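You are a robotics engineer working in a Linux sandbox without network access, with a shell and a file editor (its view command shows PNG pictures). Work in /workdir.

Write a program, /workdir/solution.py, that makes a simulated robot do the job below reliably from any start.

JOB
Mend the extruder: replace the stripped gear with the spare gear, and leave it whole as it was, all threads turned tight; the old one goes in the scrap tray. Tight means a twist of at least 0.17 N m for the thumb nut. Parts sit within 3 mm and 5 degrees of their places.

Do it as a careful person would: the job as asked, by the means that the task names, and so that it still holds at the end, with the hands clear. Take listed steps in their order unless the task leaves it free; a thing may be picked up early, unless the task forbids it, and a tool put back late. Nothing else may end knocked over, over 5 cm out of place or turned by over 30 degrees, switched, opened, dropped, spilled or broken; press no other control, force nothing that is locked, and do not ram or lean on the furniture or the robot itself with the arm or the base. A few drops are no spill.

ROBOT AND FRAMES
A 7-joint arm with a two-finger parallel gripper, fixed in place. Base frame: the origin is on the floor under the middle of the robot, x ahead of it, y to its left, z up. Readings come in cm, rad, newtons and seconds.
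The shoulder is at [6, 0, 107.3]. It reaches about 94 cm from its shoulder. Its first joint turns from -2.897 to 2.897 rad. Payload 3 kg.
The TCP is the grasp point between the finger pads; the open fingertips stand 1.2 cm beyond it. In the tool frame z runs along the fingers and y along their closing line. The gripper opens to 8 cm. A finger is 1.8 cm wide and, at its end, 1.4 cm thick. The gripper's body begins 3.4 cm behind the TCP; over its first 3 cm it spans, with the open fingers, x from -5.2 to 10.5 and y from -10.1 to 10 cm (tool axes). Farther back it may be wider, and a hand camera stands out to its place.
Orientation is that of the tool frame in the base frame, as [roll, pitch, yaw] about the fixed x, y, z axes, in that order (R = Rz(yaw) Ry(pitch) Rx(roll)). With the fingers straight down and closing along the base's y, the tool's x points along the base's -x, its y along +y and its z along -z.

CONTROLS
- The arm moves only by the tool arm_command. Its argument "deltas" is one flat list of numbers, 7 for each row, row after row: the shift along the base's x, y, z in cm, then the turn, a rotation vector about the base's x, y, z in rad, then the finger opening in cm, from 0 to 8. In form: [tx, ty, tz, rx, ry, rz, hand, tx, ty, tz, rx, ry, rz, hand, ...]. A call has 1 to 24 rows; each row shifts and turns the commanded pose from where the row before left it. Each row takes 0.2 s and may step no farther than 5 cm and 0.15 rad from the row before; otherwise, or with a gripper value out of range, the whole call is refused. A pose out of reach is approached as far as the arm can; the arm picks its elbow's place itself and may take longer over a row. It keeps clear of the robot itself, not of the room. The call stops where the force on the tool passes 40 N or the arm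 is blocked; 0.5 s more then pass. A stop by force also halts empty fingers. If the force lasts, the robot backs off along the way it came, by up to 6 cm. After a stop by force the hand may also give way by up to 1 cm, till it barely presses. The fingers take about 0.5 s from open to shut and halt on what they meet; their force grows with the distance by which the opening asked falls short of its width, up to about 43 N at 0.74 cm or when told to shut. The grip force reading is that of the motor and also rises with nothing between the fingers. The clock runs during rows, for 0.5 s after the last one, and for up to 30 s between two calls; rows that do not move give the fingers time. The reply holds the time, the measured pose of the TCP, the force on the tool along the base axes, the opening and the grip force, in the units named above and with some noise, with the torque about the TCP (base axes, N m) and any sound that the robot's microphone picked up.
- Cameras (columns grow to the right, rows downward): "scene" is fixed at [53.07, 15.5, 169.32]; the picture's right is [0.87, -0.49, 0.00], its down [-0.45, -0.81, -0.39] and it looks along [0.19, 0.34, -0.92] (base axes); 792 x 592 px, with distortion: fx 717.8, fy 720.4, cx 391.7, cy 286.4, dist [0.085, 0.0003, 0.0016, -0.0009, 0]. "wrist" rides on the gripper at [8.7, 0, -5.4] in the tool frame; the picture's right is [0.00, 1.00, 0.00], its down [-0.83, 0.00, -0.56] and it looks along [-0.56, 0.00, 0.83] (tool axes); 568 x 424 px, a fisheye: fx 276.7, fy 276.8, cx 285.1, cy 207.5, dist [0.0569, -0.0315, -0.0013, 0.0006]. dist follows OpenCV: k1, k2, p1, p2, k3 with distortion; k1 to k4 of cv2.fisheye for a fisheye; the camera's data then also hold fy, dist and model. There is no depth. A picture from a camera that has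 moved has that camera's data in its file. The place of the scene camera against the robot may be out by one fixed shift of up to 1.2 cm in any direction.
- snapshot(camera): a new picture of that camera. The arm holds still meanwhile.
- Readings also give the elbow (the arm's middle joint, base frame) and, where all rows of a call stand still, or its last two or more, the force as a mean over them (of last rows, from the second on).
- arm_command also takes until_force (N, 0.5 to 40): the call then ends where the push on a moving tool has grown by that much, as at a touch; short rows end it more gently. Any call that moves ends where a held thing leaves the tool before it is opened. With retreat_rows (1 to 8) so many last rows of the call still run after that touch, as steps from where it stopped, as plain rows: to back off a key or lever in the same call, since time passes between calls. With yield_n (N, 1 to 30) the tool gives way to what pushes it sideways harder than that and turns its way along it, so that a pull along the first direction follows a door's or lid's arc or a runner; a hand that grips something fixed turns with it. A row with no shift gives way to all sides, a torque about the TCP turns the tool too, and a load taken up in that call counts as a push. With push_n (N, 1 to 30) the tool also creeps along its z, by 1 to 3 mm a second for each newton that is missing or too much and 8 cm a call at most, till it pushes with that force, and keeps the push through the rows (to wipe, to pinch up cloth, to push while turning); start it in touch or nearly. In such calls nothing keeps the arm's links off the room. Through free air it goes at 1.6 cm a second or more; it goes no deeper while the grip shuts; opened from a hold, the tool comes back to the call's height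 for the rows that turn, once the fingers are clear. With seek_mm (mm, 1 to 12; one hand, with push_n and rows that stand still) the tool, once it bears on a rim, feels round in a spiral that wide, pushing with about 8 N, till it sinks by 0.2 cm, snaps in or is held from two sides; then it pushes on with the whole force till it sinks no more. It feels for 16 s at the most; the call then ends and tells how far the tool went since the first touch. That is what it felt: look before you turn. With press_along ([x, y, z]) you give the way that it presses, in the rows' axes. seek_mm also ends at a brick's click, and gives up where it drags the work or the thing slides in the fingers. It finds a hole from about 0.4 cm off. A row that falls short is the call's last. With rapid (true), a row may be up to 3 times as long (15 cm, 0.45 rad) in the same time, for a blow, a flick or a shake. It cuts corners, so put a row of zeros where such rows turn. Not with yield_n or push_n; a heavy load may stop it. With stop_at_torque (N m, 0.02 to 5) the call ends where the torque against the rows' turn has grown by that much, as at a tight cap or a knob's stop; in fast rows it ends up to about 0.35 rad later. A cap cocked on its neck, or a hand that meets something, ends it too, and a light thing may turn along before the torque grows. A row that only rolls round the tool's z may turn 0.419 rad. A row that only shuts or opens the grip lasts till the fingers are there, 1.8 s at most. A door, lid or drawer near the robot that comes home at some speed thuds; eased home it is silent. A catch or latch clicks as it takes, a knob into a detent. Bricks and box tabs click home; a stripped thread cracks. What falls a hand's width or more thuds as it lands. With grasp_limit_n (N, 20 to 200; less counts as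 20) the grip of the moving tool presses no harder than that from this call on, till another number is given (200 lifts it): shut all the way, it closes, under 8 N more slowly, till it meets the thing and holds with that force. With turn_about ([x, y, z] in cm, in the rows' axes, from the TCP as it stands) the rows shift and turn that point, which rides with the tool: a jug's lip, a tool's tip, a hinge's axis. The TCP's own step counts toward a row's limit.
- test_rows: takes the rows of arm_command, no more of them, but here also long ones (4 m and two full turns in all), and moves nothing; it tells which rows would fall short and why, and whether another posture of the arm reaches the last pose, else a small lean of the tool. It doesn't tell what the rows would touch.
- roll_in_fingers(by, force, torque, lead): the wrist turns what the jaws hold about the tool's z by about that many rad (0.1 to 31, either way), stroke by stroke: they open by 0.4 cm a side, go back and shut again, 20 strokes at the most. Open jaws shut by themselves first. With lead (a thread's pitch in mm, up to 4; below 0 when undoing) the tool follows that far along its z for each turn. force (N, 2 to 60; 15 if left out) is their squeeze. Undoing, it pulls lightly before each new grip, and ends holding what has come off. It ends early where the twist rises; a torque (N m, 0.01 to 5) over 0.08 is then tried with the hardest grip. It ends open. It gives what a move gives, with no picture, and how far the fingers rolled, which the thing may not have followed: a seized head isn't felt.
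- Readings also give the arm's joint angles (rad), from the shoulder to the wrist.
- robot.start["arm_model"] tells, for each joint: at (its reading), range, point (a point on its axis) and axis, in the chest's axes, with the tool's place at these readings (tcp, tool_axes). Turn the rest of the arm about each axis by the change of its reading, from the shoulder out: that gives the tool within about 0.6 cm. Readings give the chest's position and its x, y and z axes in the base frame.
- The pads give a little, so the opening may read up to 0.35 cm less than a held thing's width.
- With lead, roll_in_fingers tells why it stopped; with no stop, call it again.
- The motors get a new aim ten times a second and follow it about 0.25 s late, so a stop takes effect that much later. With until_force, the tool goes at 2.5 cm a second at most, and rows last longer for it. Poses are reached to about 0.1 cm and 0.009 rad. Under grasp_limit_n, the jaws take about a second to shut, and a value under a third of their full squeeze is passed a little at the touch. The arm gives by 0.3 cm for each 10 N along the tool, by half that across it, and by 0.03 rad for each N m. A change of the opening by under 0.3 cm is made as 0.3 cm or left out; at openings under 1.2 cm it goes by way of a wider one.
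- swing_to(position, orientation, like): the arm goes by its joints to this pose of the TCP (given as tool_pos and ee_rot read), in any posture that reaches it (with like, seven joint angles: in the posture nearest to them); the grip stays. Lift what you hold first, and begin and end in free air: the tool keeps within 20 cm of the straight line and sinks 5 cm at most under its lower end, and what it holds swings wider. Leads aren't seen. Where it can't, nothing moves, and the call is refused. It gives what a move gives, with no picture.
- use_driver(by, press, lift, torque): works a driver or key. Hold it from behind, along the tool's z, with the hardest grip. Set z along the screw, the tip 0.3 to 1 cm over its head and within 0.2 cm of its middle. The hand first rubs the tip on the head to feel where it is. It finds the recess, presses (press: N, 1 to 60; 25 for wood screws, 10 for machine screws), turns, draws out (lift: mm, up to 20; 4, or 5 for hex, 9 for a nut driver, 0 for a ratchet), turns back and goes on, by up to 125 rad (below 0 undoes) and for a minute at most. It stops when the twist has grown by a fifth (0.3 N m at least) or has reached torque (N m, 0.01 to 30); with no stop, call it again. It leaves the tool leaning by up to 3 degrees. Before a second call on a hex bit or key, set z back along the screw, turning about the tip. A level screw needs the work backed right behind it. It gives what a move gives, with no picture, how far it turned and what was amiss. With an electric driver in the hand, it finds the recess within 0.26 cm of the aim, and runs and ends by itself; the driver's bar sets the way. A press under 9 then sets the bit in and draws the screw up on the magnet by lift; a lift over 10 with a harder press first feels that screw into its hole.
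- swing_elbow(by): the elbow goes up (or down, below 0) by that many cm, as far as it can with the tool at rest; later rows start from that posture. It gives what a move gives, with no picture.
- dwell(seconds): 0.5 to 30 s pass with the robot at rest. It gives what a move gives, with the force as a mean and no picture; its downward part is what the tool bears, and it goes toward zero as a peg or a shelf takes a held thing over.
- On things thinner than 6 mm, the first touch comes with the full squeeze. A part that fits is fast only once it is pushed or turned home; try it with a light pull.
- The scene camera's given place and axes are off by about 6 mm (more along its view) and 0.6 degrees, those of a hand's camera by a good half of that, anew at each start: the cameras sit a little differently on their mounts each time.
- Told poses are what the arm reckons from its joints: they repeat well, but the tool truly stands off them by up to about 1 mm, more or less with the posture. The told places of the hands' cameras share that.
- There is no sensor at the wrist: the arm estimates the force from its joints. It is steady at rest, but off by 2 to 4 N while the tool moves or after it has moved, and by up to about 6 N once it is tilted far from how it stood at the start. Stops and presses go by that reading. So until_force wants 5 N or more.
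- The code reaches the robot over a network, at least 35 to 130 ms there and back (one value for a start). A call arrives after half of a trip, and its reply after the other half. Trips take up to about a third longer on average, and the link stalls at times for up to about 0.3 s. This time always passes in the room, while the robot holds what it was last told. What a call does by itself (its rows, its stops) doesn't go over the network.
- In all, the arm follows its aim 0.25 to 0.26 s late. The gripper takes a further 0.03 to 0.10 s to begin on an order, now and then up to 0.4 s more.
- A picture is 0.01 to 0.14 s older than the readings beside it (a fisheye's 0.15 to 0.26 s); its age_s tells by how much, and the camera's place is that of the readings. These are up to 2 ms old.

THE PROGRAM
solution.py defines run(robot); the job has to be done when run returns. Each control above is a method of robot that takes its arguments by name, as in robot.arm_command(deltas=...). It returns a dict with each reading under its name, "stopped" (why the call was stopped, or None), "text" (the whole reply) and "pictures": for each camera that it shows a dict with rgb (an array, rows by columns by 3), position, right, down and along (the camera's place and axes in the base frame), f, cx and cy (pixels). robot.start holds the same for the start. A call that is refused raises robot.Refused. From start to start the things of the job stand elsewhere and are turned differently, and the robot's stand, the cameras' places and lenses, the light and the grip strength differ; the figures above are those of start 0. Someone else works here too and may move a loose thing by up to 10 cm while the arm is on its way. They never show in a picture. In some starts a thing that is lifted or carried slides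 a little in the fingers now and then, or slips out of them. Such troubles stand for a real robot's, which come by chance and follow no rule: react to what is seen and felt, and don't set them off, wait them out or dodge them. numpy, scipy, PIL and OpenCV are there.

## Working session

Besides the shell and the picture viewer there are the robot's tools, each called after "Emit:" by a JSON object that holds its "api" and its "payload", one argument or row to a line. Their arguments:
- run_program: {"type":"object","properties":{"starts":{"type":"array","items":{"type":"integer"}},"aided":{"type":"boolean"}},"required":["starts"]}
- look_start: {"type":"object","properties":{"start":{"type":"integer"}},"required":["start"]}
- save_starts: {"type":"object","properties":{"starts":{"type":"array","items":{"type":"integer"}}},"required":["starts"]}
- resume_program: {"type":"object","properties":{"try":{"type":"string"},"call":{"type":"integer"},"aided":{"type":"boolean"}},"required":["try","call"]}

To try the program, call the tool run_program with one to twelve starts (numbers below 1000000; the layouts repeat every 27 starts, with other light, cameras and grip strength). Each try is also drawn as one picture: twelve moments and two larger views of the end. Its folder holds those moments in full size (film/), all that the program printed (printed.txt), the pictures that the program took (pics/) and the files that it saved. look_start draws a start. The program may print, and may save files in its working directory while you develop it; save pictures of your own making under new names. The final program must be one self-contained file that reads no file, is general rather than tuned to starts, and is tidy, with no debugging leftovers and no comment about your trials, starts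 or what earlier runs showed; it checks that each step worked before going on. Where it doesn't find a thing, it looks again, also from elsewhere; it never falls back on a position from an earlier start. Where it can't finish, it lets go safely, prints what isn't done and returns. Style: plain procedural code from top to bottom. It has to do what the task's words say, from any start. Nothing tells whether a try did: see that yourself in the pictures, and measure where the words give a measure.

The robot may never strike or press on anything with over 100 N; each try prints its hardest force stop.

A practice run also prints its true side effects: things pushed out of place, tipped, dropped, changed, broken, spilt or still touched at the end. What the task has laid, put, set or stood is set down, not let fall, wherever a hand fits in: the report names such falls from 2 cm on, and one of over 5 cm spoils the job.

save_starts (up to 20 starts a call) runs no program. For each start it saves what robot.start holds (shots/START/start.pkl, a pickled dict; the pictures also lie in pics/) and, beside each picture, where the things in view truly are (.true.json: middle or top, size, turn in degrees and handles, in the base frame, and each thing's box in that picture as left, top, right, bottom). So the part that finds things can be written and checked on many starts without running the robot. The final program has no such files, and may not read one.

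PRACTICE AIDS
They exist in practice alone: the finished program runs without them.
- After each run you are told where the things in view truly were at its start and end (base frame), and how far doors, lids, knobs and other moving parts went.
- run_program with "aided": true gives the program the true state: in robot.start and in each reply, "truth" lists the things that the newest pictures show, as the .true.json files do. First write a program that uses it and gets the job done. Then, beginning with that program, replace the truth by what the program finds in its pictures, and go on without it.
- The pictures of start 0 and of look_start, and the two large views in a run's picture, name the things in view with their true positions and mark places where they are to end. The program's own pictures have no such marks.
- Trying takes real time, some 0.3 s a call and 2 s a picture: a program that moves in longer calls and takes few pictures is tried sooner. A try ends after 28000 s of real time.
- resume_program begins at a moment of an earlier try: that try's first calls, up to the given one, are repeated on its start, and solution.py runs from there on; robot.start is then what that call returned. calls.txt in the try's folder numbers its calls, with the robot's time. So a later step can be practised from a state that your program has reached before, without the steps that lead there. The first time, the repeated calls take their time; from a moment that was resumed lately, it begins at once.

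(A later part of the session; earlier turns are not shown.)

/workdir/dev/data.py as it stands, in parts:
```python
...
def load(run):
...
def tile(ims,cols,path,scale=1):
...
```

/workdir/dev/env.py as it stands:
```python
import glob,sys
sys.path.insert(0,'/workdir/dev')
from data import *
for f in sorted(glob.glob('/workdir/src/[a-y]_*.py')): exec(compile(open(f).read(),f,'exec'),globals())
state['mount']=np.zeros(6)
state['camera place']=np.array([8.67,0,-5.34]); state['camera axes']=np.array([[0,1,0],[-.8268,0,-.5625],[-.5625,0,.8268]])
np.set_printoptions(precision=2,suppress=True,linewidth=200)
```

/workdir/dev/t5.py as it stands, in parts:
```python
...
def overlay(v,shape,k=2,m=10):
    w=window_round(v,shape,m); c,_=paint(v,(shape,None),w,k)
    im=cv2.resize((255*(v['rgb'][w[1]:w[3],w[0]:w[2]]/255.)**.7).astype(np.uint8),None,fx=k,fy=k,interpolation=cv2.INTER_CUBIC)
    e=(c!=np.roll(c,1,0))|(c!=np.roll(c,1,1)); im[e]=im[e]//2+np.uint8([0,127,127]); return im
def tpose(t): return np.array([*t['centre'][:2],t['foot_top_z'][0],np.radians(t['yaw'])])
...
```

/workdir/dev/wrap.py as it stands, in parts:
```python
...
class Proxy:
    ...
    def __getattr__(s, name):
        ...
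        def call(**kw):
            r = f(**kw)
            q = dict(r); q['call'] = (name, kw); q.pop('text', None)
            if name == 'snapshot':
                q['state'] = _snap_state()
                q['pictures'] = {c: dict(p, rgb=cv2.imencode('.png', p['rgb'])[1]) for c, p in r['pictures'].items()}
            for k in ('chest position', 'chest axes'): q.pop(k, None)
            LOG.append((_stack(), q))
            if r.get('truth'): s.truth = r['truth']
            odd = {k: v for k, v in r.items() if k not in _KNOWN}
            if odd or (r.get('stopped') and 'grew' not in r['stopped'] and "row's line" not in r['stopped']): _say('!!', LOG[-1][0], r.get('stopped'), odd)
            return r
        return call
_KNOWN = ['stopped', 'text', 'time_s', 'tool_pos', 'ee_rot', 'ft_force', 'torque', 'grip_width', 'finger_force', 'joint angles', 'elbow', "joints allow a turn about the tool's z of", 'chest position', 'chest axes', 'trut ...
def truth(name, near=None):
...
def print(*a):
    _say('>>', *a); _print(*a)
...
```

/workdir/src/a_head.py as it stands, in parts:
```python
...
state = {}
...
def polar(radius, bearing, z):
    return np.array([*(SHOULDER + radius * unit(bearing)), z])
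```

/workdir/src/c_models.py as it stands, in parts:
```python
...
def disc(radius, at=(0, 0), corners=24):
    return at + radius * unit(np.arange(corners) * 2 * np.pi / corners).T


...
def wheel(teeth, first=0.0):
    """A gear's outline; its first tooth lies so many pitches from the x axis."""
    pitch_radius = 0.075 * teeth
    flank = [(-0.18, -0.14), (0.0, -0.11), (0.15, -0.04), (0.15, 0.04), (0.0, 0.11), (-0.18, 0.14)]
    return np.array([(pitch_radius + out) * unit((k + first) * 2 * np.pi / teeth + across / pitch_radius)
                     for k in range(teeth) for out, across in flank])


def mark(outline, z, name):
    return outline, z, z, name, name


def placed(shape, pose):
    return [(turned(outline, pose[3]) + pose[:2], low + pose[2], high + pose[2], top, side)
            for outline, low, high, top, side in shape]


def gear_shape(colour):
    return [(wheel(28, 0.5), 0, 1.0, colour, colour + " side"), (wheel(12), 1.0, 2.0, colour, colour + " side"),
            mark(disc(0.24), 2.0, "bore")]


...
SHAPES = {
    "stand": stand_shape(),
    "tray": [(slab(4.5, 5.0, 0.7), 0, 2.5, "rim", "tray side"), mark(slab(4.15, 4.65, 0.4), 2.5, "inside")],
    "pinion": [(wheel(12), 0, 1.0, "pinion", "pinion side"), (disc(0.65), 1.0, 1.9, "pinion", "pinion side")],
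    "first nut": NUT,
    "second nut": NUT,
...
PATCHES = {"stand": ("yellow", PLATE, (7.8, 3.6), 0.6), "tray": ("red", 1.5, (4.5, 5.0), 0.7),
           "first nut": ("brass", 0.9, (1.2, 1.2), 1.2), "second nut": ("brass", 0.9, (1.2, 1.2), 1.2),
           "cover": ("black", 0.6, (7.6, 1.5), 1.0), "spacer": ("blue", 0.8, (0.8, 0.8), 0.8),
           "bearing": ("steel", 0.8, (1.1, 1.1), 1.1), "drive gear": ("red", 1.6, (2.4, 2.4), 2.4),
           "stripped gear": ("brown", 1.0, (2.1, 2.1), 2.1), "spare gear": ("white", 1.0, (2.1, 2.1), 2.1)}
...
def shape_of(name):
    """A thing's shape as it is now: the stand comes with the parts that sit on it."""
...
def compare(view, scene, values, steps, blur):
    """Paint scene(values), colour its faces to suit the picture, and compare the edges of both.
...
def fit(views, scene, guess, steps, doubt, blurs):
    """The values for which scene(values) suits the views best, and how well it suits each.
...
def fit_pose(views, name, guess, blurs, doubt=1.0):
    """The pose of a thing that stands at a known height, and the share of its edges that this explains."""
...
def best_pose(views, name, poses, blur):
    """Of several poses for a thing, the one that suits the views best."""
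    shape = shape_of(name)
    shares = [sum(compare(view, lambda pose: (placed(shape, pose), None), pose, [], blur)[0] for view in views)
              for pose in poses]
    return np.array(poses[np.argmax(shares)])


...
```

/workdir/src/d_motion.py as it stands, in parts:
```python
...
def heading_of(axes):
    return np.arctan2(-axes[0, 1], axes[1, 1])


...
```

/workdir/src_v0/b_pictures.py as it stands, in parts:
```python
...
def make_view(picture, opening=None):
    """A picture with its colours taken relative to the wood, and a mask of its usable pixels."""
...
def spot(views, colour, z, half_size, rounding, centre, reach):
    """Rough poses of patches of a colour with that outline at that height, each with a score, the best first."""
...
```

```bash
cd /workdir; git add -A >/dev/null; git commit -qm first >/dev/null; cut -c1-150 runs/012_start1/trace.txt | grep -v 'done park\|parking'; echo; cut -c1-260 runs/012_start7/trace.txt; cut -c1-200 runs/012_start17/trace.txt
```

```text
3 5s !! get_to_know_bench/survey/look None {'taken': ''}
5 8s !! get_to_know_bench/survey/look None {'taken': ''}
7 10s !! get_to_know_bench/survey/look None {'taken': ''}
9 13s !! get_to_know_bench/survey/look None {'taken': ''}
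11 15s !! get_to_know_bench/survey/look None {'taken': ''}
13 17s !! get_to_know_bench/calibrate/look None {'taken': ''}
15 20s !! get_to_know_bench/calibrate/look None {'taken': ''}
17 24s !! get_to_know_bench/calibrate/look None {'taken': ''}
19 27s !! get_to_know_bench/calibrate/look None {'taken': ''}
21 29s !! get_to_know_bench/calibrate/look None {'taken': ''}
21 29s calib 5 [ 0.11 -0.12 -0.48  1.3  -1.63 -0.43]
25 57s !! find:tray/look None {'taken': ''}
25 57s sight tray OK z 91 share 0.73 [32.49 59.36 76.    2.36] err [-0.04 -0.01] yaw 0.2 tilt 0.0
29 64s !! find:spare gear/look None {'taken': ''}
29 64s sight spare gear OK z 91 share 0.62 [62.07 23.99 76.    1.15] err [-0.03  0.  ] yaw 1.1 tilt 0.0
33 69s !! take_off:first nut/over_seat/look None {'taken': ''}
33 69s sight stand OK z 91 share 0.79 [50.62 49.64 76.    5.88] err [-0.    0.04] yaw -0.0 tilt 0.0
132 213s done undo_nut first nut  [44.69 52.15 88.38]
133 214s done take_off first nut  [44.7  52.14 91.01]
139 229s !! park:first nut/feel_to stopped in row 7: the force on the tool changed by as much as was asked; the commanded pose now lies on the row's l
139 230s touch park:first nut goal 76.80 [43.62 64.7  77.36] [0.8, -2.1, 1.2]
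142 233s !! park:first nut/look None {'taken': ''}
142 233s sight first nut OK z 83 share 0.71 [43.6  64.72 76.    4.7 ] err [0.02 0.01] yaw 0.0 tilt 0.0
147 240s !! take_off:second nut/over_seat/look None {'taken': ''}
147 240s sight stand OK z 91 share 0.68 [50.57 49.62 76.    5.88] err [-0.03  0.  ] yaw 0.0 tilt 0.0
252 394s done undo_nut second nut  [56.45 47.17 88.43]
253 396s done take_off second nut  [56.45 47.17 91.  ]
259 410s !! park:second nut/feel_to stopped in row 7: the force on the tool changed by as much as was asked; the commanded pose now lies on the row's 
259 412s touch park:second nut goal 76.80 [72.56 33.72 77.42] [1.0, -1.3, 1.5]
262 414s !! park:second nut/look None {'taken': ''}
262 414s sight second nut OK z 83 share 0.66 [72.63 33.74 76.    4.62] err [0.05 0.  ] yaw 0.0 tilt 0.0
267 422s !! take_off:cover/over_seat/look None {'taken': ''}
267 422s sight stand OK z 91 share 0.74 [50.69 49.66 76.    5.89] err [ 0.04 -0.05] yaw 0.5 tilt 0.0
274 435s done take_off cover  [50.62 49.67 90.98]
280 448s !! park:cover/feel_to stopped in row 6: the force on the tool changed by as much as was asked; the commanded pose now lies on the row's line,
280 450s touch park:cover goal 76.75 [64.69 38.67 77.38] [0.5, -0.5, 1.0]
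283 452s !! park:cover/look None {'taken': ''}
283 452s sight cover OK z 83 share 0.83 [64.67 38.67 76.    4.98] err [0.08 0.01] yaw 0.2 tilt 0.0
288 459s !! take_off:spacer/over_seat/look None {'taken': ''}
288 459s sight stand OK z 91 share 0.70 [50.69 49.66 76.    5.89] err [ 0.03 -0.05] yaw 0.4 tilt 0.0
295 472s done take_off spacer  [49.9  49.9  91.01]
301 485s !! park:spacer/feel_to stopped in row 7: the force on the tool changed by as much as was asked; the commanded pose now lies on the row's line
301 487s touch park:spacer goal 76.80 [69.75 26.73 77.41] [1.2, -0.8, 1.2]
304 490s !! park:spacer/look None {'taken': ''}
304 490s sight spacer OK z 83 share 0.82 [69.93 26.49 76.    4.19] err [-0.04  0.06] yaw -0.0 tilt 0.0
309 497s !! take_off:bearing/over_seat/look None {'taken': ''}
309 497s sight stand OK z 91 share 0.68 [50.67 49.64 76.    5.89] err [ 0.04 -0.03] yaw 0.3 tilt 0.0
316 511s done take_off bearing  [53.03 48.71 90.98]
322 524s !! park:bearing/feel_to stopped in row 8: the force on the tool changed by as much as was asked; the commanded pose now lies on the row's lin
322 526s touch park:bearing goal 76.75 [46.71 38.62 77.29] [0.3, -2.2, 0.5]
325 529s !! park:bearing/look None {'taken': ''}
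325 529s sight bearing OK z 83 share 0.82 [46.71 38.58 76.    4.19] err [0.07 0.03] yaw 0.0 tilt 0.0
330 536s !! take_off:drive gear/over_seat/look None {'taken': ''}
330 536s sight stand OK z 91 share 0.65 [50.69 49.67 76.    5.89] err [ 0.04 -0.06] yaw 0.3 tilt 0.0
337 550s done take_off drive gear  [53.08 48.63 90.98]
343 562s !! park:drive gear/feel_to stopped in row 7: the force on the tool changed by as much as was asked; the commanded pose now lies on the row's 
343 564s touch park:drive gear goal 77.90 [56.78 35.67 78.51] [1.2, -0.3, 1.4]
346 567s !! park:drive gear/look None {'taken': ''}
346 567s sight drive gear OK z 84 share 0.66 [56.73 35.7  76.    4.65] err [-0.02  0.06] yaw 0.1 tilt 0.0
351 573s !! take_off:stripped gear/over_seat/look None {'taken': ''}
351 573s sight stand OK z 91 share 0.64 [50.72 49.64 76.    5.89] err [ 0.01 -0.04] yaw 0.3 tilt 0.0
358 587s done take_off stripped gear  [49.99 49.97 91.01]
362 592s !! scrap:stripped gear/find:tray/look None {'taken': ''}
362 592s sight tray OK z 91 share 0.73 [32.52 59.35 76.    2.36] err [-0.04 -0.04] yaw 0.1 tilt 0.0
367 601s !! scrap:stripped gear/look None {'taken': ''}
367 601s sight tray OK z 85 share 0.79 [32.5  59.42 76.    2.36] err [ 0.02 -0.01] yaw 0.4 tilt 0.0
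369 604s !! scrap:stripped gear/feel_to stopped in row 4: the force on the tool changed by as much as was asked; the commanded pose now lies on the ro
369 606s touch scrap:stripped gear goal 78.50 [32.52 59.32 78.8 ] [0.7, -0.2, 1.1]
371 608s done scrap stripped gear  [32.52 59.24 91.03]
375 614s !! pick_up:spare gear/find:spare gear/look None {'taken': ''}
375 614s sight spare gear OK z 91 share 0.69 [62.07 24.02 76.    2.73] err [-0.02  0.03] yaw 1.2 tilt 0.0
380 622s !! pick_up:spare gear/look None {'taken': ''}
380 622s sight spare gear OK z 84 share 0.48 [62.12 24.01 76.    3.84] err [ 0.02 -0.01] yaw -24.8 tilt 0.0
387 631s !! pick_up:spare gear/look None {'taken': ''}
387 631s inhand spare gear [ 0.06 -0.01 -0.03  0.3 ] true [-0.01 -0.01] dz -0.02 yaw 24.5 tilt 0.0
387 631s done pick_up spare gear  [62.1  24.01 78.42]
392 640s !! put_on:spare gear/over_seat/look None {'taken': ''}
392 640s sight stand OK z 91 share 0.65 [50.72 49.66 76.    5.89] err [-0.02 -0.06] yaw 0.3 tilt 0.0
394 643s inhand spare gear [0.03 0.01 0.01 0.22] true [-0.02 -0.02] dz 0.04 yaw 24.9 tilt 0.0
398 647s !! put_on:spare gear/thread_on/feel_to stopped in row 20: the force on the tool changed by as much as was asked; the commanded pose now lies 
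398 652s touch put_on:spare gear/thread_on goal 83.65 [49.98 49.92 84.01] [0.8, -1.2, 1.0]
398 652s done thread_on spare gear 0.0 [49.98 49.92 84.01]
400 654s done put_on spare gear  [49.95 49.97 90.99]
404 661s !! pick_up:drive gear/find:drive gear/look None {'taken': ''}
404 661s sight drive gear OK z 91 share 0.73 [56.69 35.63 76.    4.65] err [-0.13  0.01] yaw 0.3 tilt 0.0
409 669s !! pick_up:drive gear/look None {'taken': ''}
409 669s sight drive gear OK z 85 share 0.67 [56.73 35.69 76.    4.85] err [-0.02  0.07] yaw 0.1 tilt 0.0
416 678s !! pick_up:drive gear/look None {'taken': ''}
416 678s inhand drive gear [ 0.15 -0.1  -0.    0.52] true [-0.09 -0.04] dz 0.03 yaw -0.3 tilt 0.0
416 678s done pick_up drive gear  [56.69 35.8  78.47]
421 685s !! put_on:drive gear/over_seat/look None {'taken': ''}
421 685s sight stand OK z 91 share 0.68 [50.7  49.64 76.    5.89] err [ 0.01 -0.04] yaw 0.4 tilt 0.0
423 688s inhand drive gear [0.09 0.01 0.01 0.27] true [-0.08  0.06] dz -0.08 yaw -0.6 tilt 0.0
427 692s !! put_on:drive gear/thread_on/feel_to stopped in row 20: the force on the tool changed by as much as was asked; the commanded pose now lies 
427 697s touch put_on:drive gear/thread_on goal 83.75 [52.97 48.65 84.07] [0.0, -1.6, 1.2]
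427 697s done thread_on drive gear 0.0 [52.97 48.65 84.07]
429 700s done put_on drive gear  [52.98 48.71 90.99]
433 706s !! pick_up:bearing/find:bearing/look None {'taken': ''}
433 706s sight bearing OK z 91 share 0.83 [46.64 38.54 76.    4.19] err [-0.02  0.06] yaw 0.0 tilt 0.0
438 714s !! pick_up:bearing/look None {'taken': ''}
438 714s sight bearing OK z 83 share 0.83 [46.69 38.57 76.    4.19] err [0.06 0.05] yaw 0.0 tilt 0.0
445 723s !! pick_up:bearing/look None {'taken': ''}
445 723s inhand bearing [-0.19  0.15  0.    0.86] true [-0.04 -0.03] dz -0.02 yaw 0.0 tilt 0.0
445 723s done pick_up bearing  [46.7  38.55 77.37]
450 731s !! put_on:bearing/over_seat/look None {'taken': ''}
450 731s sight stand OK z 91 share 0.68 [50.69 49.67 76.    5.89] err [ 0.04 -0.06] yaw 0.3 tilt 0.0
452 734s inhand bearing [-0.1   0.09 -0.01  0.47] true [ 0.01 -0.07] dz -0.09 yaw -0.0 tilt 0.0
456 738s !! put_on:bearing/thread_on/feel_to stopped in row 10: the force on the tool changed by as much as was asked; the commanded pose now lies on 
456 741s touch put_on:bearing/thread_on goal 85.10 [53.02 48.66 85.48] [0.4, -1.4, 1.5]
456 741s done thread_on bearing 0.0 [53.02 48.66 85.48]
458 743s done put_on bearing  [53.02 48.63 90.98]
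462 750s !! pick_up:spacer/find:spacer/look None {'taken': ''}
462 750s sight spacer OK z 91 share 0.83 [69.88 26.45 76.    4.19] err [-0.13 -0.  ] yaw -0.0 tilt 0.0
467 758s !! pick_up:spacer/look None {'taken': ''}
467 758s sight spacer OK z 83 share 0.73 [69.92 26.49 76.    4.19] err [-0.07  0.03] yaw -0.0 tilt 0.0
474 767s !! pick_up:spacer/look None {'taken': ''}
474 767s inhand spacer [ 0.11 -0.06 -0.01  0.58] true [-0.07 -0.  ] dz 0.00 yaw 0.0 tilt 0.0
474 767s done pick_up spacer  [69.96 26.53 77.4 ]
479 776s !! put_on:spacer/over_seat/look None {'taken': ''}
479 776s sight stand OK z 91 share 0.72 [50.69 49.67 76.    5.89] err [ 0.04 -0.06] yaw 0.4 tilt 0.0
481 779s inhand spacer [ 0.2  -0.07  0.    0.59] true [-0.05  0.04] dz 0.08 yaw -0.0 tilt 1.0
485 784s !! put_on:spacer/thread_on/feel_to stopped in row 12: the force on the tool changed by as much as was asked; the commanded pose now lies on t
485 787s touch put_on:spacer/thread_on goal 84.65 [50.   49.95 85.01] [0.8, -1.8, 1.7]
485 787s done thread_on spacer 0.0 [50.   49.95 85.01]
487 789s done put_on spacer  [50.   49.9  90.93]
491 796s !! pick_up:cover/find:cover/look None {'taken': ''}
491 796s sight cover OK z 91 share 0.88 [64.66 38.65 76.    4.98] err [-0.01  0.06] yaw 0.4 tilt 0.0
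496 805s !! pick_up:cover/look None {'taken': ''}
496 805s sight cover OK z 83 share 0.81 [64.7  38.68 76.    4.98] err [ 0.07 -0.02] yaw 0.2 tilt 0.0
503 814s !! pick_up:cover/look None {'taken': ''}
503 814s inhand cover [-0.05  0.13 -0.    0.72] true [-0.14  0.04] dz 0.05 yaw -0.2 tilt 0.0
503 814s done pick_up cover  [64.7  38.75 77.3 ]
508 821s !! put_on:cover/over_seat/look None {'taken': ''}
508 821s sight stand OK z 91 share 0.82 [50.69 49.65 76.    5.89] err [ 0.03 -0.04] yaw 0.4 tilt 0.0
510 824s inhand cover [-0.03  0.05  0.    0.48] true [-0.13  0.03] dz -0.06 yaw -0.6 tilt 0.0
514 828s !! put_on:cover/thread_on/feel_to stopped in row 11: the force on the tool changed by as much as was asked; the commanded pose now lies on th
514 831s touch put_on:cover/thread_on goal 86.10 [50.68 49.64 86.44] [-0.3, -0.9, 1.0]
514 831s done thread_on cover 0.0 [50.68 49.64 86.44]
516 833s done put_on cover  [50.67 49.59 91.01]
520 840s !! pick_up:second nut/find:second nut/look None {'taken': ''}
520 840s sight second nut OK z 91 share 0.62 [72.6  33.73 76.    4.62] err [0.02 0.02] yaw 0.0 tilt 0.0
525 847s !! pick_up:second nut/look None {'taken': ''}
525 847s sight second nut OK z 83 share 0.60 [72.63 33.7  76.    4.62] err [ 0.03 -0.02] yaw 0.0 tilt 0.0
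532 856s !! pick_up:second nut/look None {'taken': ''}
532 856s inhand second nut [ 0.18 -0.08 -0.01  0.54] true [-0.    0.04] dz -0.03 yaw -0.0 tilt 0.0
532 856s done pick_up second nut  [72.62 33.67 77.43]
537 864s !! put_on:second nut/over_seat/look None {'taken': ''}
537 864s sight stand OK z 91 share 0.73 [50.68 49.61 76.    5.89] err [0.02 0.01] yaw 0.4 tilt 0.0
539 867s inhand second nut [ 0.21 -0.07 -0.02  0.34] true [ 0.04 -0.04] dz 0.00 yaw -0.0 tilt 0.0
543 871s !! put_on:second nut/thread_on/feel_to stopped in row 5: the force on the tool changed by as much as was asked; the commanded pose now lies o
543 873s touch put_on:second nut/thread_on goal 87.55 [56.63 47.15 87.93] [0.3, -1.3, 1.2]
543 873s done thread_on second nut 0.0 [56.63 47.15 87.93]
605 978s !! put_on:second nut/do_up_nut/nut_stroke stopped in row 2: the torque grew by the amount asked; the commanded pose is now the measured one {
609 982s !! put_on:second nut/do_up_nut/nut_stroke stopped in row 4: the torque grew by the amount asked; the commanded pose is now the measured one {
613 987s !! put_on:second nut/do_up_nut/nut_stroke stopped in row 3: the torque grew by the amount asked; the commanded pose is now the measured one {
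613 988s done do_up_nut second nut  [56.65 47.22 87.22]
615 990s done put_on second nut  [56.65 47.22 91.02]
619 994s !! pick_up:first nut/find:first nut/look None {'taken': ''}
619 994s sight first nut OK z 91 share 0.80 [43.59 64.71 76.    4.7 ] err [0.   0.01] yaw 0.0 tilt 0.0
624 1002s !! pick_up:first nut/look None {'taken': ''}
624 1002s sight first nut OK z 83 share 0.67 [43.6 64.7 76.   4.7] err [0.   0.01] yaw 0.0 tilt 0.0
631 1011s !! pick_up:first nut/look None {'taken': ''}
631 1011s inhand first nut [ 0.32 -0.14 -0.01  0.54] true [0. 0.] dz 0.03 yaw -0.0 tilt 0.0
631 1011s done pick_up first nut  [43.6  64.7  77.37]
636 1018s !! put_on:first nut/over_seat/look None {'taken': ''}
636 1018s sight stand OK z 91 share 0.68 [50.82 49.54 76.    5.9 ] err [ 0.02 -0.04] yaw 0.8 tilt 0.0
638 1022s inhand first nut [0.07 0.05 0.01 0.27] true [-0.13 -0.04] dz -0.01 yaw -0.0 tilt 0.0
642 1026s !! put_on:first nut/thread_on/feel_to stopped in row 5: the force on the tool changed by as much as was asked; the commanded pose now lies o
642 1028s touch put_on:first nut/thread_on goal 87.55 [44.89 51.93 87.85] [0.5, 0.1, 1.3]
642 1028s done thread_on first nut 0.0 [44.89 51.93 87.85]
664 1065s !! put_on:first nut/do_up_nut/nut_stroke stopped in row 6: the torque grew by the amount asked; the commanded pose is now the measured one {
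704 1135s !! put_on:first nut/do_up_nut/nut_stroke stopped in row 6: the torque grew by the amount asked; the commanded pose is now the measured one {
708 1140s !! put_on:first nut/do_up_nut/nut_stroke stopped in row 6: the torque grew by the amount asked; the commanded pose is now the measured one {
712 1145s !! put_on:first nut/do_up_nut/nut_stroke stopped in row 8: the torque grew by the amount asked; the commanded pose is now the measured one {
712 1148s done do_up_nut first nut  [44.89 51.95 87.15]
714 1150s done put_on first nut  [44.84 51.93 91.02]
715 1152s >> The extruder is mended.

3 5s !! get_to_know_bench/survey/look None {'taken': ''}
5 8s !! get_to_know_bench/survey/look None {'taken': ''}
7 10s !! get_to_know_bench/survey/look None {'taken': ''}
9 13s !! get_to_know_bench/survey/look None {'taken': ''}
11 15s !! get_to_know_bench/survey/look None {'taken': ''}
13 17s !! get_to_know_bench/calibrate/look None {'taken': ''}
15 20s !! get_to_know_bench/calibrate/look None {'taken': ''}
17 24s !! get_to_know_bench/calibrate/look None {'taken': ''}
19 27s !! get_to_know_bench/calibrate/look None {'taken': ''}
21 28s !! get_to_know_bench/calibrate/look None {'taken': ''}
21 28s calib 5 [ 0.03  0.25 -0.14  9.23  1.38  2.54]
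25 57s !! find:tray/look None {'taken': ''}
25 57s sight tray OK z 91 share 0.77 [39.54 52.22 76.    2.35] err [-0.1   0.01] yaw -0.3 tilt 0.0
29 62s !! find:spare gear/look None {'taken': ''}
29 62s sight spare gear OK z 91 share 0.76 [68.6  37.53 76.    0.54] err [-0.12 -0.01] yaw -0.1 tilt 0.0
33 68s !! take_off:first nut/over_seat/look None {'taken': ''}
33 68s sight stand OK z 91 share 0.80 [52.54 41.1  76.    5.79] err [-0.01 -0.11] yaw -0.1 tilt 0.0
126 203s done undo_nut first nut  [46.88 44.16 88.35]
127 204s done take_off first nut  [46.86 44.12 91.02]
127 204s parking first nut [62.5 49.1 77.4] 3.93
128 204s !! park:first nut/travel/move stopped in row 10: the held thing left the tool; the commanded pose is now the measured one {'heard': 'thud', 'stopped in row 10': 'the held thing left the tool; the commanded pose is now the measured one'}
128 210s >> Trying again: the first nut slipped from the fingers.
134 219s !! pick_up:first nut/find:first nut/look None {'taken': ''}
134 219s sight first nut FAILED z 91 share 0.07 [57.3  47.43 76.    0.71] err [5.62 7.37] yaw -0.0 tilt 0.0
136 222s !! pick_up:first nut/find:first nut/survey/look None {'taken': ''}
138 225s !! pick_up:first nut/find:first nut/survey/look None {'taken': ''}
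140 227s !! pick_up:first nut/find:first nut/survey/look None {'taken': ''}
142 230s !! pick_up:first nut/find:first nut/survey/look None {'taken': ''}
144 232s !! pick_up:first nut/find:first nut/survey/look None {'taken': ''}
148 238s !! pick_up:first nut/find:first nut/look None {'taken': ''}
148 238s sight first nut OK z 91 share 0.65 [66.67 49.34 76.    0.  ] err [-0.01  0.05] yaw -0.0 tilt 180.0
154 250s !! pick_up:first nut/look None {'taken': ''}
154 250s sight first nut FAILED z 84 share 0.07 [66.67 49.34 76.    0.  ] err [ 0.01 -0.04] yaw -0.0 tilt 180.0
154 250s >> Trying again: the first nut is not where it was.
159 261s !! pick_up:first nut/find:first nut/look None {'taken': ''}
159 261s sight first nut OK z 91 share 0.49 [66.67 49.24 76.    0.  ] err [-0.06 -0.02] yaw -0.0 tilt 180.0
164 273s !! pick_up:first nut/look None {'taken': ''}
164 273s sight first nut FAILED z 84 share 0.04 [66.67 49.24 76.    0.  ] err [0.05 0.04] yaw -0.0 tilt 180.0
164 273s >> Trying again: the first nut is not where it was.
169 284s !! pick_up:first nut/find:first nut/look None {'taken': ''}
169 284s sight first nut OK z 91 share 0.57 [66.64 49.27 76.    0.  ] err [-0.07  0.01] yaw -0.0 tilt 180.0
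174 296s !! pick_up:first nut/look None {'taken': ''}
174 296s sight first nut FAILED z 84 share 0.04 [66.64 49.27 76.    0.  ] err [0.07 0.01] yaw -0.0 tilt 180.0
174 296s >> Trying again: the first nut is not where it was.
179 307s !! pick_up:first nut/find:first nut/look None {'taken': ''}
179 307s sight first nut OK z 91 share 0.53 [66.66 49.24 76.    0.  ] err [-0.07 -0.02] yaw -0.0 tilt 180.0
184 319s !! pick_up:first nut/look None {'taken': ''}
184 319s sight first nut FAILED z 84 share 0.04 [66.66 49.24 76.    0.  ] err [0.06 0.04] yaw -0.0 tilt 180.0
184 319s >> Trying again: the first nut is not where it was.
189 330s !! pick_up:first nut/find:first nut/look None {'taken': ''}
189 330s sight first nut OK z 91 share 0.56 [66.64 49.26 76.    0.  ] err [-0.07  0.01] yaw -0.0 tilt 180.0
194 342s !! pick_up:first nut/look None {'taken': ''}
194 342s sight first nut FAILED z 84 share 0.11 [66.64 49.26 76.    0.  ] err [0.07 0.01] yaw -0.0 tilt 180.0
194 342s >> Trying again: the first nut is not where it was.
195 345s >> The job is not done: the first nut could not be brought to its place.
3 5s !! get_to_know_bench/survey/look None {'taken': ''}
5 7s !! get_to_know_bench/survey/look None {'taken': ''}
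7 10s !! get_to_know_bench/survey/look None {'taken': ''}
9 12s !! get_to_know_bench/survey/look None {'taken': ''}
11 15s !! get_to_know_bench/survey/look None {'taken': ''}
13 17s !! get_to_know_bench/calibrate/look None {'taken': ''}
15 20s !! get_to_know_bench/calibrate/look None {'taken': ''}
17 23s !! get_to_know_bench/calibrate/look None {'taken': ''}
19 27s !! get_to_know_bench/calibrate/look None {'taken': ''}
21 28s !! get_to_know_bench/calibrate/look None {'taken': ''}
21 28s calib 0 [0. 0. 0. 0. 0. 0.]
24 54s !! get_to_know_bench/survey/look None {'taken': ''}
26 56s !! get_to_know_bench/survey/look None {'taken': ''}
28 59s !! get_to_know_bench/survey/look None {'taken': ''}
30 61s !! get_to_know_bench/survey/look None {'taken': ''}
32 64s !! get_to_know_bench/survey/look None {'taken': ''}
34 66s !! get_to_know_bench/calibrate/look None {'taken': ''}
36 69s !! get_to_know_bench/calibrate/look None {'taken': ''}
38 73s !! get_to_know_bench/calibrate/look None {'taken': ''}
40 76s !! get_to_know_bench/calibrate/look None {'taken': ''}
42 78s !! get_to_know_bench/calibrate/look None {'taken': ''}
42 78s calib 0 [0. 0. 0. 0. 0. 0.]
45 102s !! get_to_know_bench/survey/look None {'taken': ''}
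47 105s !! get_to_know_bench/survey/look None {'taken': ''}
49 108s !! get_to_know_bench/survey/look None {'taken': ''}
51 110s !! get_to_know_bench/survey/look None {'taken': ''}
53 112s !! get_to_know_bench/survey/look None {'taken': ''}
55 114s !! get_to_know_bench/calibrate/look None {'taken': ''}
57 118s !! get_to_know_bench/calibrate/look None {'taken': ''}
59 121s !! get_to_know_bench/calibrate/look None {'taken': ''}
61 124s !! get_to_know_bench/calibrate/look None {'taken': ''}
63 126s !! get_to_know_bench/calibrate/look None {'taken': ''}
63 126s calib 0 [0. 0. 0. 0. 0. 0.]
66 149s !! get_to_know_bench/survey/look None {'taken': ''}
68 152s !! get_to_know_bench/survey/look None {'taken': ''}
70 154s !! get_to_know_bench/survey/look None {'taken': ''}
72 157s !! get_to_know_bench/survey/look None {'taken': ''}
74 159s !! get_to_know_bench/survey/look None {'taken': ''}
76 161s !! get_to_know_bench/calibrate/look None {'taken': ''}
78 165s !! get_to_know_bench/calibrate/look None {'taken': ''}
80 168s !! get_to_know_bench/calibrate/look None {'taken': ''}
82 171s !! get_to_know_bench/calibrate/look None {'taken': ''}
84 173s !! get_to_know_bench/calibrate/look None {'taken': ''}
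84 173s calib 0 [0. 0. 0. 0. 0. 0.]
87 199s !! get_to_know_bench/survey/look None {'taken': ''}
89 201s !! get_to_know_bench/survey/look None {'taken': ''}
91 204s !! get_to_know_bench/survey/look None {'taken': ''}
93 206s !! get_to_know_bench/survey/look None {'taken': ''}
95 209s !! get_to_know_bench/survey/look None {'taken': ''}
97 211s !! get_to_know_bench/calibrate/look None {'taken': ''}
99 214s !! get_to_know_bench/calibrate/look None {'taken': ''}
101 218s !! get_to_know_bench/calibrate/look None {'taken': ''}
103 221s !! get_to_know_bench/calibrate/look None {'taken': ''}
105 222s !! get_to_know_bench/calibrate/look None {'taken': ''}
105 222s calib 0 [0. 0. 0. 0. 0. 0.]
108 249s !! get_to_know_bench/survey/look None {'taken': ''}
110 252s !! get_to_know_bench/survey/look None {'taken': ''}
112 254s !! get_to_know_bench/survey/look None {'taken': ''}
114 256s !! get_to_know_bench/survey/look None {'taken': ''}
116 259s !! get_to_know_bench/survey/look None {'taken': ''}
118 261s !! get_to_know_bench/calibrate/look None {'taken': ''}
120 264s !! get_to_know_bench/calibrate/look None {'taken': ''}
122 268s !! get_to_know_bench/calibrate/look None {'taken': ''}
124 271s !! get_to_know_bench/calibrate/look None {'taken': ''}
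126 273s !! get_to_know_bench/calibrate/look None {'taken': ''}
126 273s calib 0 [0. 0. 0. 0. 0. 0.]
129 300s !! get_to_know_bench/survey/look None {'taken': ''}
131 303s !! get_to_know_bench/survey/look None {'taken': ''}
133 305s !! get_to_know_bench/survey/look None {'taken': ''}
135 308s !! get_to_know_bench/survey/look None {'taken': ''}
137 310s !! get_to_know_bench/survey/look None {'taken': ''}
139 312s !! get_to_know_bench/calibrate/look None {'taken': ''}
141 316s !! get_to_know_bench/calibrate/look None {'taken': ''}
143 319s !! get_to_know_bench/calibrate/look None {'taken': ''}
145 322s !! get_to_know_bench/calibrate/look None {'taken': ''}
147 324s !! get_to_know_bench/calibrate/look None {'taken': ''}
147 324s calib 0 [0. 0. 0. 0. 0. 0.]
150 349s !! get_to_know_bench/survey/look None {'taken': ''}
152 352s !! get_to_know_bench/survey/look None {'taken': ''}
154 354s !! get_to_know_bench/survey/look None {'taken': ''}
156 357s !! get_to_know_bench/survey/look None {'taken': ''}
158 359s !! get_to_know_bench/survey/look None {'taken': ''}
160 362s !! get_to_know_bench/calibrate/look None {'taken': ''}
162 365s !! get_to_know_bench/calibrate/look None {'taken': ''}
164 368s !! get_to_know_bench/calibrate/look None {'taken': ''}
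166 371s !! get_to_know_bench/calibrate/look None {'taken': ''}
168 373s !! get_to_know_bench/calibrate/look None {'taken': ''}
168 373s calib 0 [0. 0. 0. 0. 0. 0.]
168 373s >> The job is not done: the extruder was not found.bash: git: command not found
bash: git: command not found
```

```bash
cd /workdir && sed -i "s/'mean force', 'stops so far'\]/'mean force', 'stops so far', 'taken']/; s/odd = {k: v for k, v in r.items() if k not in _KNOWN}/odd = {k: v for k, v in r.items() if k not in _KNOWN and not k.startswith('stopped in')}/; s/'grew' not in r\['stopped'\] and \"row's line\" not in r\['stopped'\]/'as was asked' not in r['stopped'] and 'amount asked' not in r['stopped']/" dev/wrap.py
cd dev && cat > /tmp/a.py <<'E'
exec(open('t5.py').read().split("if __name__")[0])
D={d['i']:d for d in load('012_start7')}; E={d['i']:d for d in load('012_start17')}; F={d['i']:d for d in load('012_start1')}
z=lambda im,c:cv2.resize(im[c[1]-53:c[1]+53,c[0]-71:c[0]+71],None,fx=4,fy=4,interpolation=cv2.INTER_CUBIC)
tile([D[134]['pic']['rgb'],D[154]['pic']['rgb'],z(D[154]['pic']['rgb'],(285,225)),z(F[624]['pic']['rgb'],(285,225)),E[13]['pic']['rgb'],E[15]['pic']['rgb'],E[19]['pic']['rgb'],z(F[380]['pic']['rgb'],(285,215))],4,'/tmp/m.jpg',.85)
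import pickle
L=pickle.load(open('/workdir/runs/012_start7/log.pkl','rb'))
for i in range(126,130): print(i,L[i][1]['time_s'],L[i][1]['tool_pos'],L[i][1]['grip_width'],L[i][1]['finger_force'],np.array(L[i][1]['call'][1]['deltas']).reshape(-1,7)[[0,-1]],len(L[i][1]['call'][1]['deltas'])//7)
E
python3 /tmp/a.py
```

```text
126 202.7 [46.88, 44.16, 88.35] 2.28 25.4 [[ 0.    0.    0.09  0.   -0.   -0.    0.  ]
 [ 0.    0.    0.09  0.   -0.   -0.    0.  ]] 4
127 204.4 [46.86, 44.12, 91.02] 2.28 25.4 [[ 0.    0.    0.43  0.   -0.   -0.    0.  ]
 [ 0.    0.    0.43  0.   -0.   -0.    0.  ]] 6
128 209.8 [57.3, 47.43, 90.97] 0.0 32.5 [[ 1.12  0.36 -0.    0.   -0.    0.13  0.  ]
 [ 0.    0.   -0.    0.    0.   -0.    0.  ]] 16
129 211.1 [57.29, 47.43, 91.0] 1.19 0.0 [[ 0.   0.   0.  -0.  -0.  -0.   1.2]
 [ 0.   0.   0.  -0.  -0.  -0.   1.2]] 1
```

View /tmp/m.jpg

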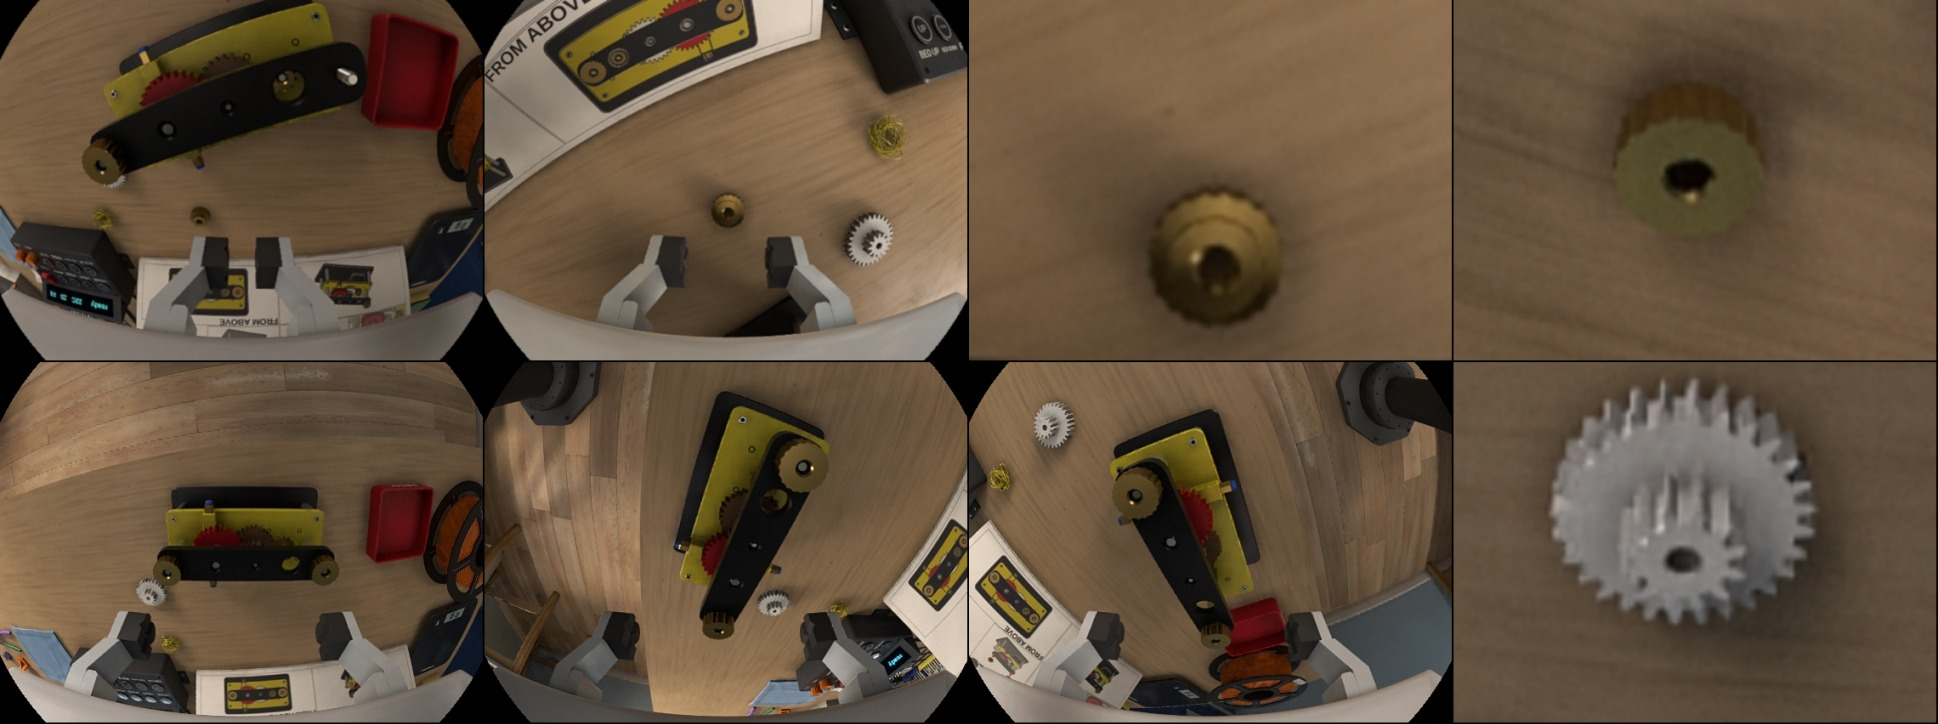

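```bash
cd /workdir && cp -r src src_v1 && cd dev && cat > /tmp/a.py <<'E'
exec(open('t5.py').read().split("if __name__")[0])
def restore(d):
    state.update(d['state']); v=make_view(d['pic'],d['pose']['grip_width']); v['hand']=np.array([*state['tcp'],heading_of(state['tcp axes'])]); return v
E=load('012_start17')
V=[restore(d) for d in E[2:12]]
stand,score=spot(V[:5],*PATCHES['stand'],polar(68,.68,76),35)[0]; print(stand,score,tpose(th(E[0],'extruder stand')[0]))
views=V[5:]; shape=shape_of('stand'); t0=time.time()
both=[fit_pose(views,'stand',stand+(0,0,0,t),(8,8,5,5)) for t in (0,np.pi)]; print(both,time.time()-t0)
b=best_pose(views,'stand',[x[0] for x in both],5); print(b)
for g in (b,tpose(th(E[0],'extruder stand')[0])):
  values, shares = fit(views, lambda values: (placed(shape, values[:4]), values[4:]),[*g, 0, 0, 0, 0, 0, 0],[0.03, 0.03, 0, 0.004, 0.03, 0.03, 0.04, 0.002, 0.002, 0.004],[1, 1, 1, 0.1, 0.3, 0.3, 0.6, 0.006, 0.006, 0.006], (3.5, 3.5, 2, 2, 1.2, 1.2, 1.2))
  print(values[:7],values[7:]*1000,shares,time.time()-t0)
F={d['i']:d for d in load('012_start1')}
for i in (375,380):
  v=restore(F[i]); t=tpose(th(F[i],'spare gear')[0]); p=state['at']['spare gear']
  for blur in(1.0,1.5,2.5):
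    print(i,blur,np.array([compare(v,lambda q:(placed(SHAPES['spare gear'],q),None),np.r_[p[:3],t[3]+a],[],blur)[0] for a in np.radians(np.arange(-45,45,3))]))
E
python3 /tmp/a.py; cat >> t5.py <<'E'
E
python3 - <<'E'
s=open('/workdir/dev/t5.py').read()
s=s.replace("if __name__","def restore(d):\n    state.update(d['state']); v=make_view(d['pic'],d['pose']['grip_width']); v['hand']=np.array([*state['tcp'],heading_of(state['tcp axes'])]); return v\nif __name__")
open('/workdir/dev/t5.py','w').write(s)
open('/workdir/dev/h.py','w').write(s.split("if __name__")[0])
E
```

```text
[64.07 46.76 76.    2.18] 0.46563166 [64.1  47.4  76.   -0.89]
[(array([64.34, 46.82, 76.  ,  2.26]), np.float64(0.765480417683515)), (array([64.29, 46.78, 76.  ,  5.39]), np.float64(0.9116192104254286))] 10.713493347167969
[64.29 46.78 76.    5.39]
[64.13 47.08 76.    5.38  0.17 -0.19 -0.22] [-8.7  -3.09 -6.84] [0.51 0.71 0.34 0.05 0.12] 21.00192618370056
[64.03 47.34 76.   -0.89  0.22 -0.21 -0.14] [-11.02 -10.42  -4.58] [0.65 0.3  0.42 0.56 0.73] 29.7874538898468
375 1.0 [0.38 0.4  0.54 0.56 0.43 0.43 0.56 0.59 0.44 0.38 0.46 0.54 0.46 0.4  0.47 0.62 0.55 0.42 0.41 0.52 0.53 0.4  0.38 0.51 0.6  0.5  0.4  0.47 0.58 0.49]
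375 1.5 [0.71 0.71 0.73 0.75 0.72 0.72 0.74 0.75 0.73 0.7  0.72 0.73 0.72 0.72 0.73 0.75 0.74 0.72 0.72 0.73 0.73 0.71 0.7  0.73 0.74 0.74 0.72 0.73 0.74 0.73]
375 2.5 [0.83 0.82 0.82 0.83 0.83 0.83 0.83 0.83 0.83 0.82 0.83 0.82 0.82 0.82 0.83 0.83 0.82 0.83 0.82 0.82 0.82 0.82 0.83 0.82 0.82 0.83 0.83 0.82 0.82 0.82]
380 1.0 [0.12 0.12 0.28 0.27 0.12 0.12 0.22 0.32 0.14 0.13 0.17 0.34 0.17 0.13 0.13 0.31 0.23 0.12 0.12 0.25 0.29 0.12 0.13 0.19 0.33 0.15 0.13 0.15 0.33 0.2 ]
380 1.5 [0.33 0.35 0.46 0.46 0.35 0.33 0.43 0.49 0.39 0.32 0.4  0.49 0.41 0.33 0.36 0.47 0.45 0.35 0.34 0.45 0.48 0.37 0.32 0.41 0.48 0.4  0.32 0.38 0.49 0.44]
380 2.5 [0.66 0.66 0.67 0.67 0.66 0.66 0.66 0.67 0.67 0.66 0.66 0.67 0.67 0.66 0.66 0.66 0.67 0.66 0.66 0.67 0.67 0.67 0.66 0.66 0.66 0.66 0.66 0.66 0.67 0.67]
```

```bash
cd /workdir && python3 - <<'E'
p='/workdir/src/c_models.py'; s=open(p).read()
s=s.replace('''    return [(wheel(28, 0.5), 0, 1.0, colour, colour + " side"), (wheel(12), 1.0, 2.0, colour, colour + " side"),
            mark(disc(0.24), 2.0, "bore")]''','''    return [(wheel(28, 0.5), 0, 1.0, colour, colour + " side"), (wheel(12), 1.0, 2.0, "small wheel", "small side"),
            mark(disc(0.24), 2.0, "bore")]''').replace("def gear_shape(colour)","def gear_shape(colour)")
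open(p,'w').write(s)
E
cd dev; cat > /tmp/a.py <<'E'
exec(open('h.py').read())
F={d['i']:d for d in load('012_start1')}; G={d['i']:d for d in load('012_start7')}
ims=[]
for d in (F[375],F[380],G[29]):
  v=restore(d); t=tpose(th(d,'spare gear')[0]); p=state['at']['spare gear']
  p=fit_pose([v],'spare gear',t,(2,1.2,1.2))[0]
  for blur in(1.0,1.5):
    print(d['i'],blur,np.array([compare(v,lambda q:(placed(SHAPES['spare gear'],q),None),np.r_[p[:3],p[3]+a],[],blur)[0] for a in np.radians(np.arange(-3,4)*360/28)]))
  ims.append(overlay(v,placed(SHAPES['spare gear'],p),5 if d['i']==380 else 7))
E=load('012_start17')
V=[restore(d) for d in E[2:12]]; views=V[5:]; shape=shape_of('stand'); t0=time.time()
g=[64.29,46.78,76,5.39,0,0,0,0,0,0]
scene=lambda values: (placed(shape, values[:4]), values[4:])
vals=np.array(g,float); firm=np.diag(1/np.array([1, 1, 1, 0.1, 0.3, 0.3, 0.6, 0.006, 0.006, 0.006])**2)
for blur in (8,8,5,5,5,3.5,3.5,3.5,2,2,2,1.2,1.2):
    sh,N,P=zip(*[compare(v,scene,vals,np.array([0.03, 0.03, 0, 0.004, 0.03, 0.03, 0.04, 0.002, 0.002, 0.004]),blur) for v in views])
    vals+=1.3*np.linalg.solve(sum(N)+firm,sum(P)+firm@(g-vals)); print(blur,vals[:7],vals[7:]*1000,np.array(sh),'%.0f'%(time.time()-t0))
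state['mount']=vals[4:]
ims+=[overlay(v,placed(shape,vals[:4]),2) for v in views[1:4]]
tile(ims,3,'/tmp/m.jpg')
E
python3 /tmp/a.py
```

```text
375 1.0 [0.62 0.66 0.6  0.68 0.61 0.65 0.63]
375 1.5 [0.79 0.8  0.79 0.81 0.79 0.8  0.8 ]
380 1.0 [0.47 0.5  0.47 0.51 0.46 0.49 0.47]
380 1.5 [0.63 0.66 0.62 0.66 0.62 0.64 0.64]
29 1.0 [0.7  0.73 0.67 0.75 0.67 0.73 0.7 ]
29 1.5 [0.84 0.85 0.83 0.85 0.83 0.84 0.84]
8 [64.19 46.84 76.    5.39  0.06 -0.12  0.03] [-1.42 -0.67 -0.62] [0.9  0.93 0.86 0.55 0.7 ] 2
8 [64.17 46.9  76.    5.4   0.1  -0.16  0.05] [-2.41 -2.06  0.64] [0.92 0.95 0.89 0.63 0.75] 5
5 [64.15 46.98 76.    5.39  0.16 -0.21 -0.01] [-3.25 -1.67 -2.17] [0.87 0.92 0.78 0.45 0.64] 6
5 [64.12 47.07 76.    5.39  0.19 -0.23 -0.07] [-3.61 -3.64  1.86] [0.9  0.93 0.83 0.56 0.72] 8
5 [64.1  47.13 76.    5.39  0.21 -0.25 -0.11] [-4.53 -4.79  0.65] [0.92 0.93 0.86 0.68 0.82] 9
3.5 [64.1  47.17 76.    5.39  0.23 -0.28 -0.15] [-4.72 -6.19 -1.55] [0.88 0.89 0.77 0.65 0.72] 10
3.5 [64.09 47.22 76.    5.39  0.21 -0.31 -0.2 ] [-4.76 -8.4  -0.65] [0.89 0.9  0.79 0.74 0.82] 12
3.5 [64.08 47.25 76.    5.39  0.22 -0.36 -0.23] [-2.92 -8.9  -0.56] [0.9  0.9  0.8  0.8  0.87] 13
2 [64.07 47.27 76.    5.39  0.24 -0.4  -0.22] [-2.72 -8.54 -0.55] [0.8  0.82 0.65 0.7  0.78] 14
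2 [64.07 47.29 76.    5.39  0.26 -0.44 -0.24] [-1.2  -7.71 -1.66] [0.83 0.83 0.7  0.74 0.83] 15
2 [64.07 47.31 76.    5.39  0.28 -0.45 -0.27] [-0.87 -7.53 -0.92] [0.84 0.83 0.72 0.77 0.84] 17
1.2 [64.07 47.32 76.    5.39  0.29 -0.45 -0.28] [-1.23 -6.72 -1.83] [0.75 0.72 0.66 0.68 0.77] 18
1.2 [64.07 47.32 76.    5.39  0.3  -0.45 -0.3 ] [-1.06 -6.56 -1.49] [0.77 0.72 0.67 0.7  0.78] 19
```

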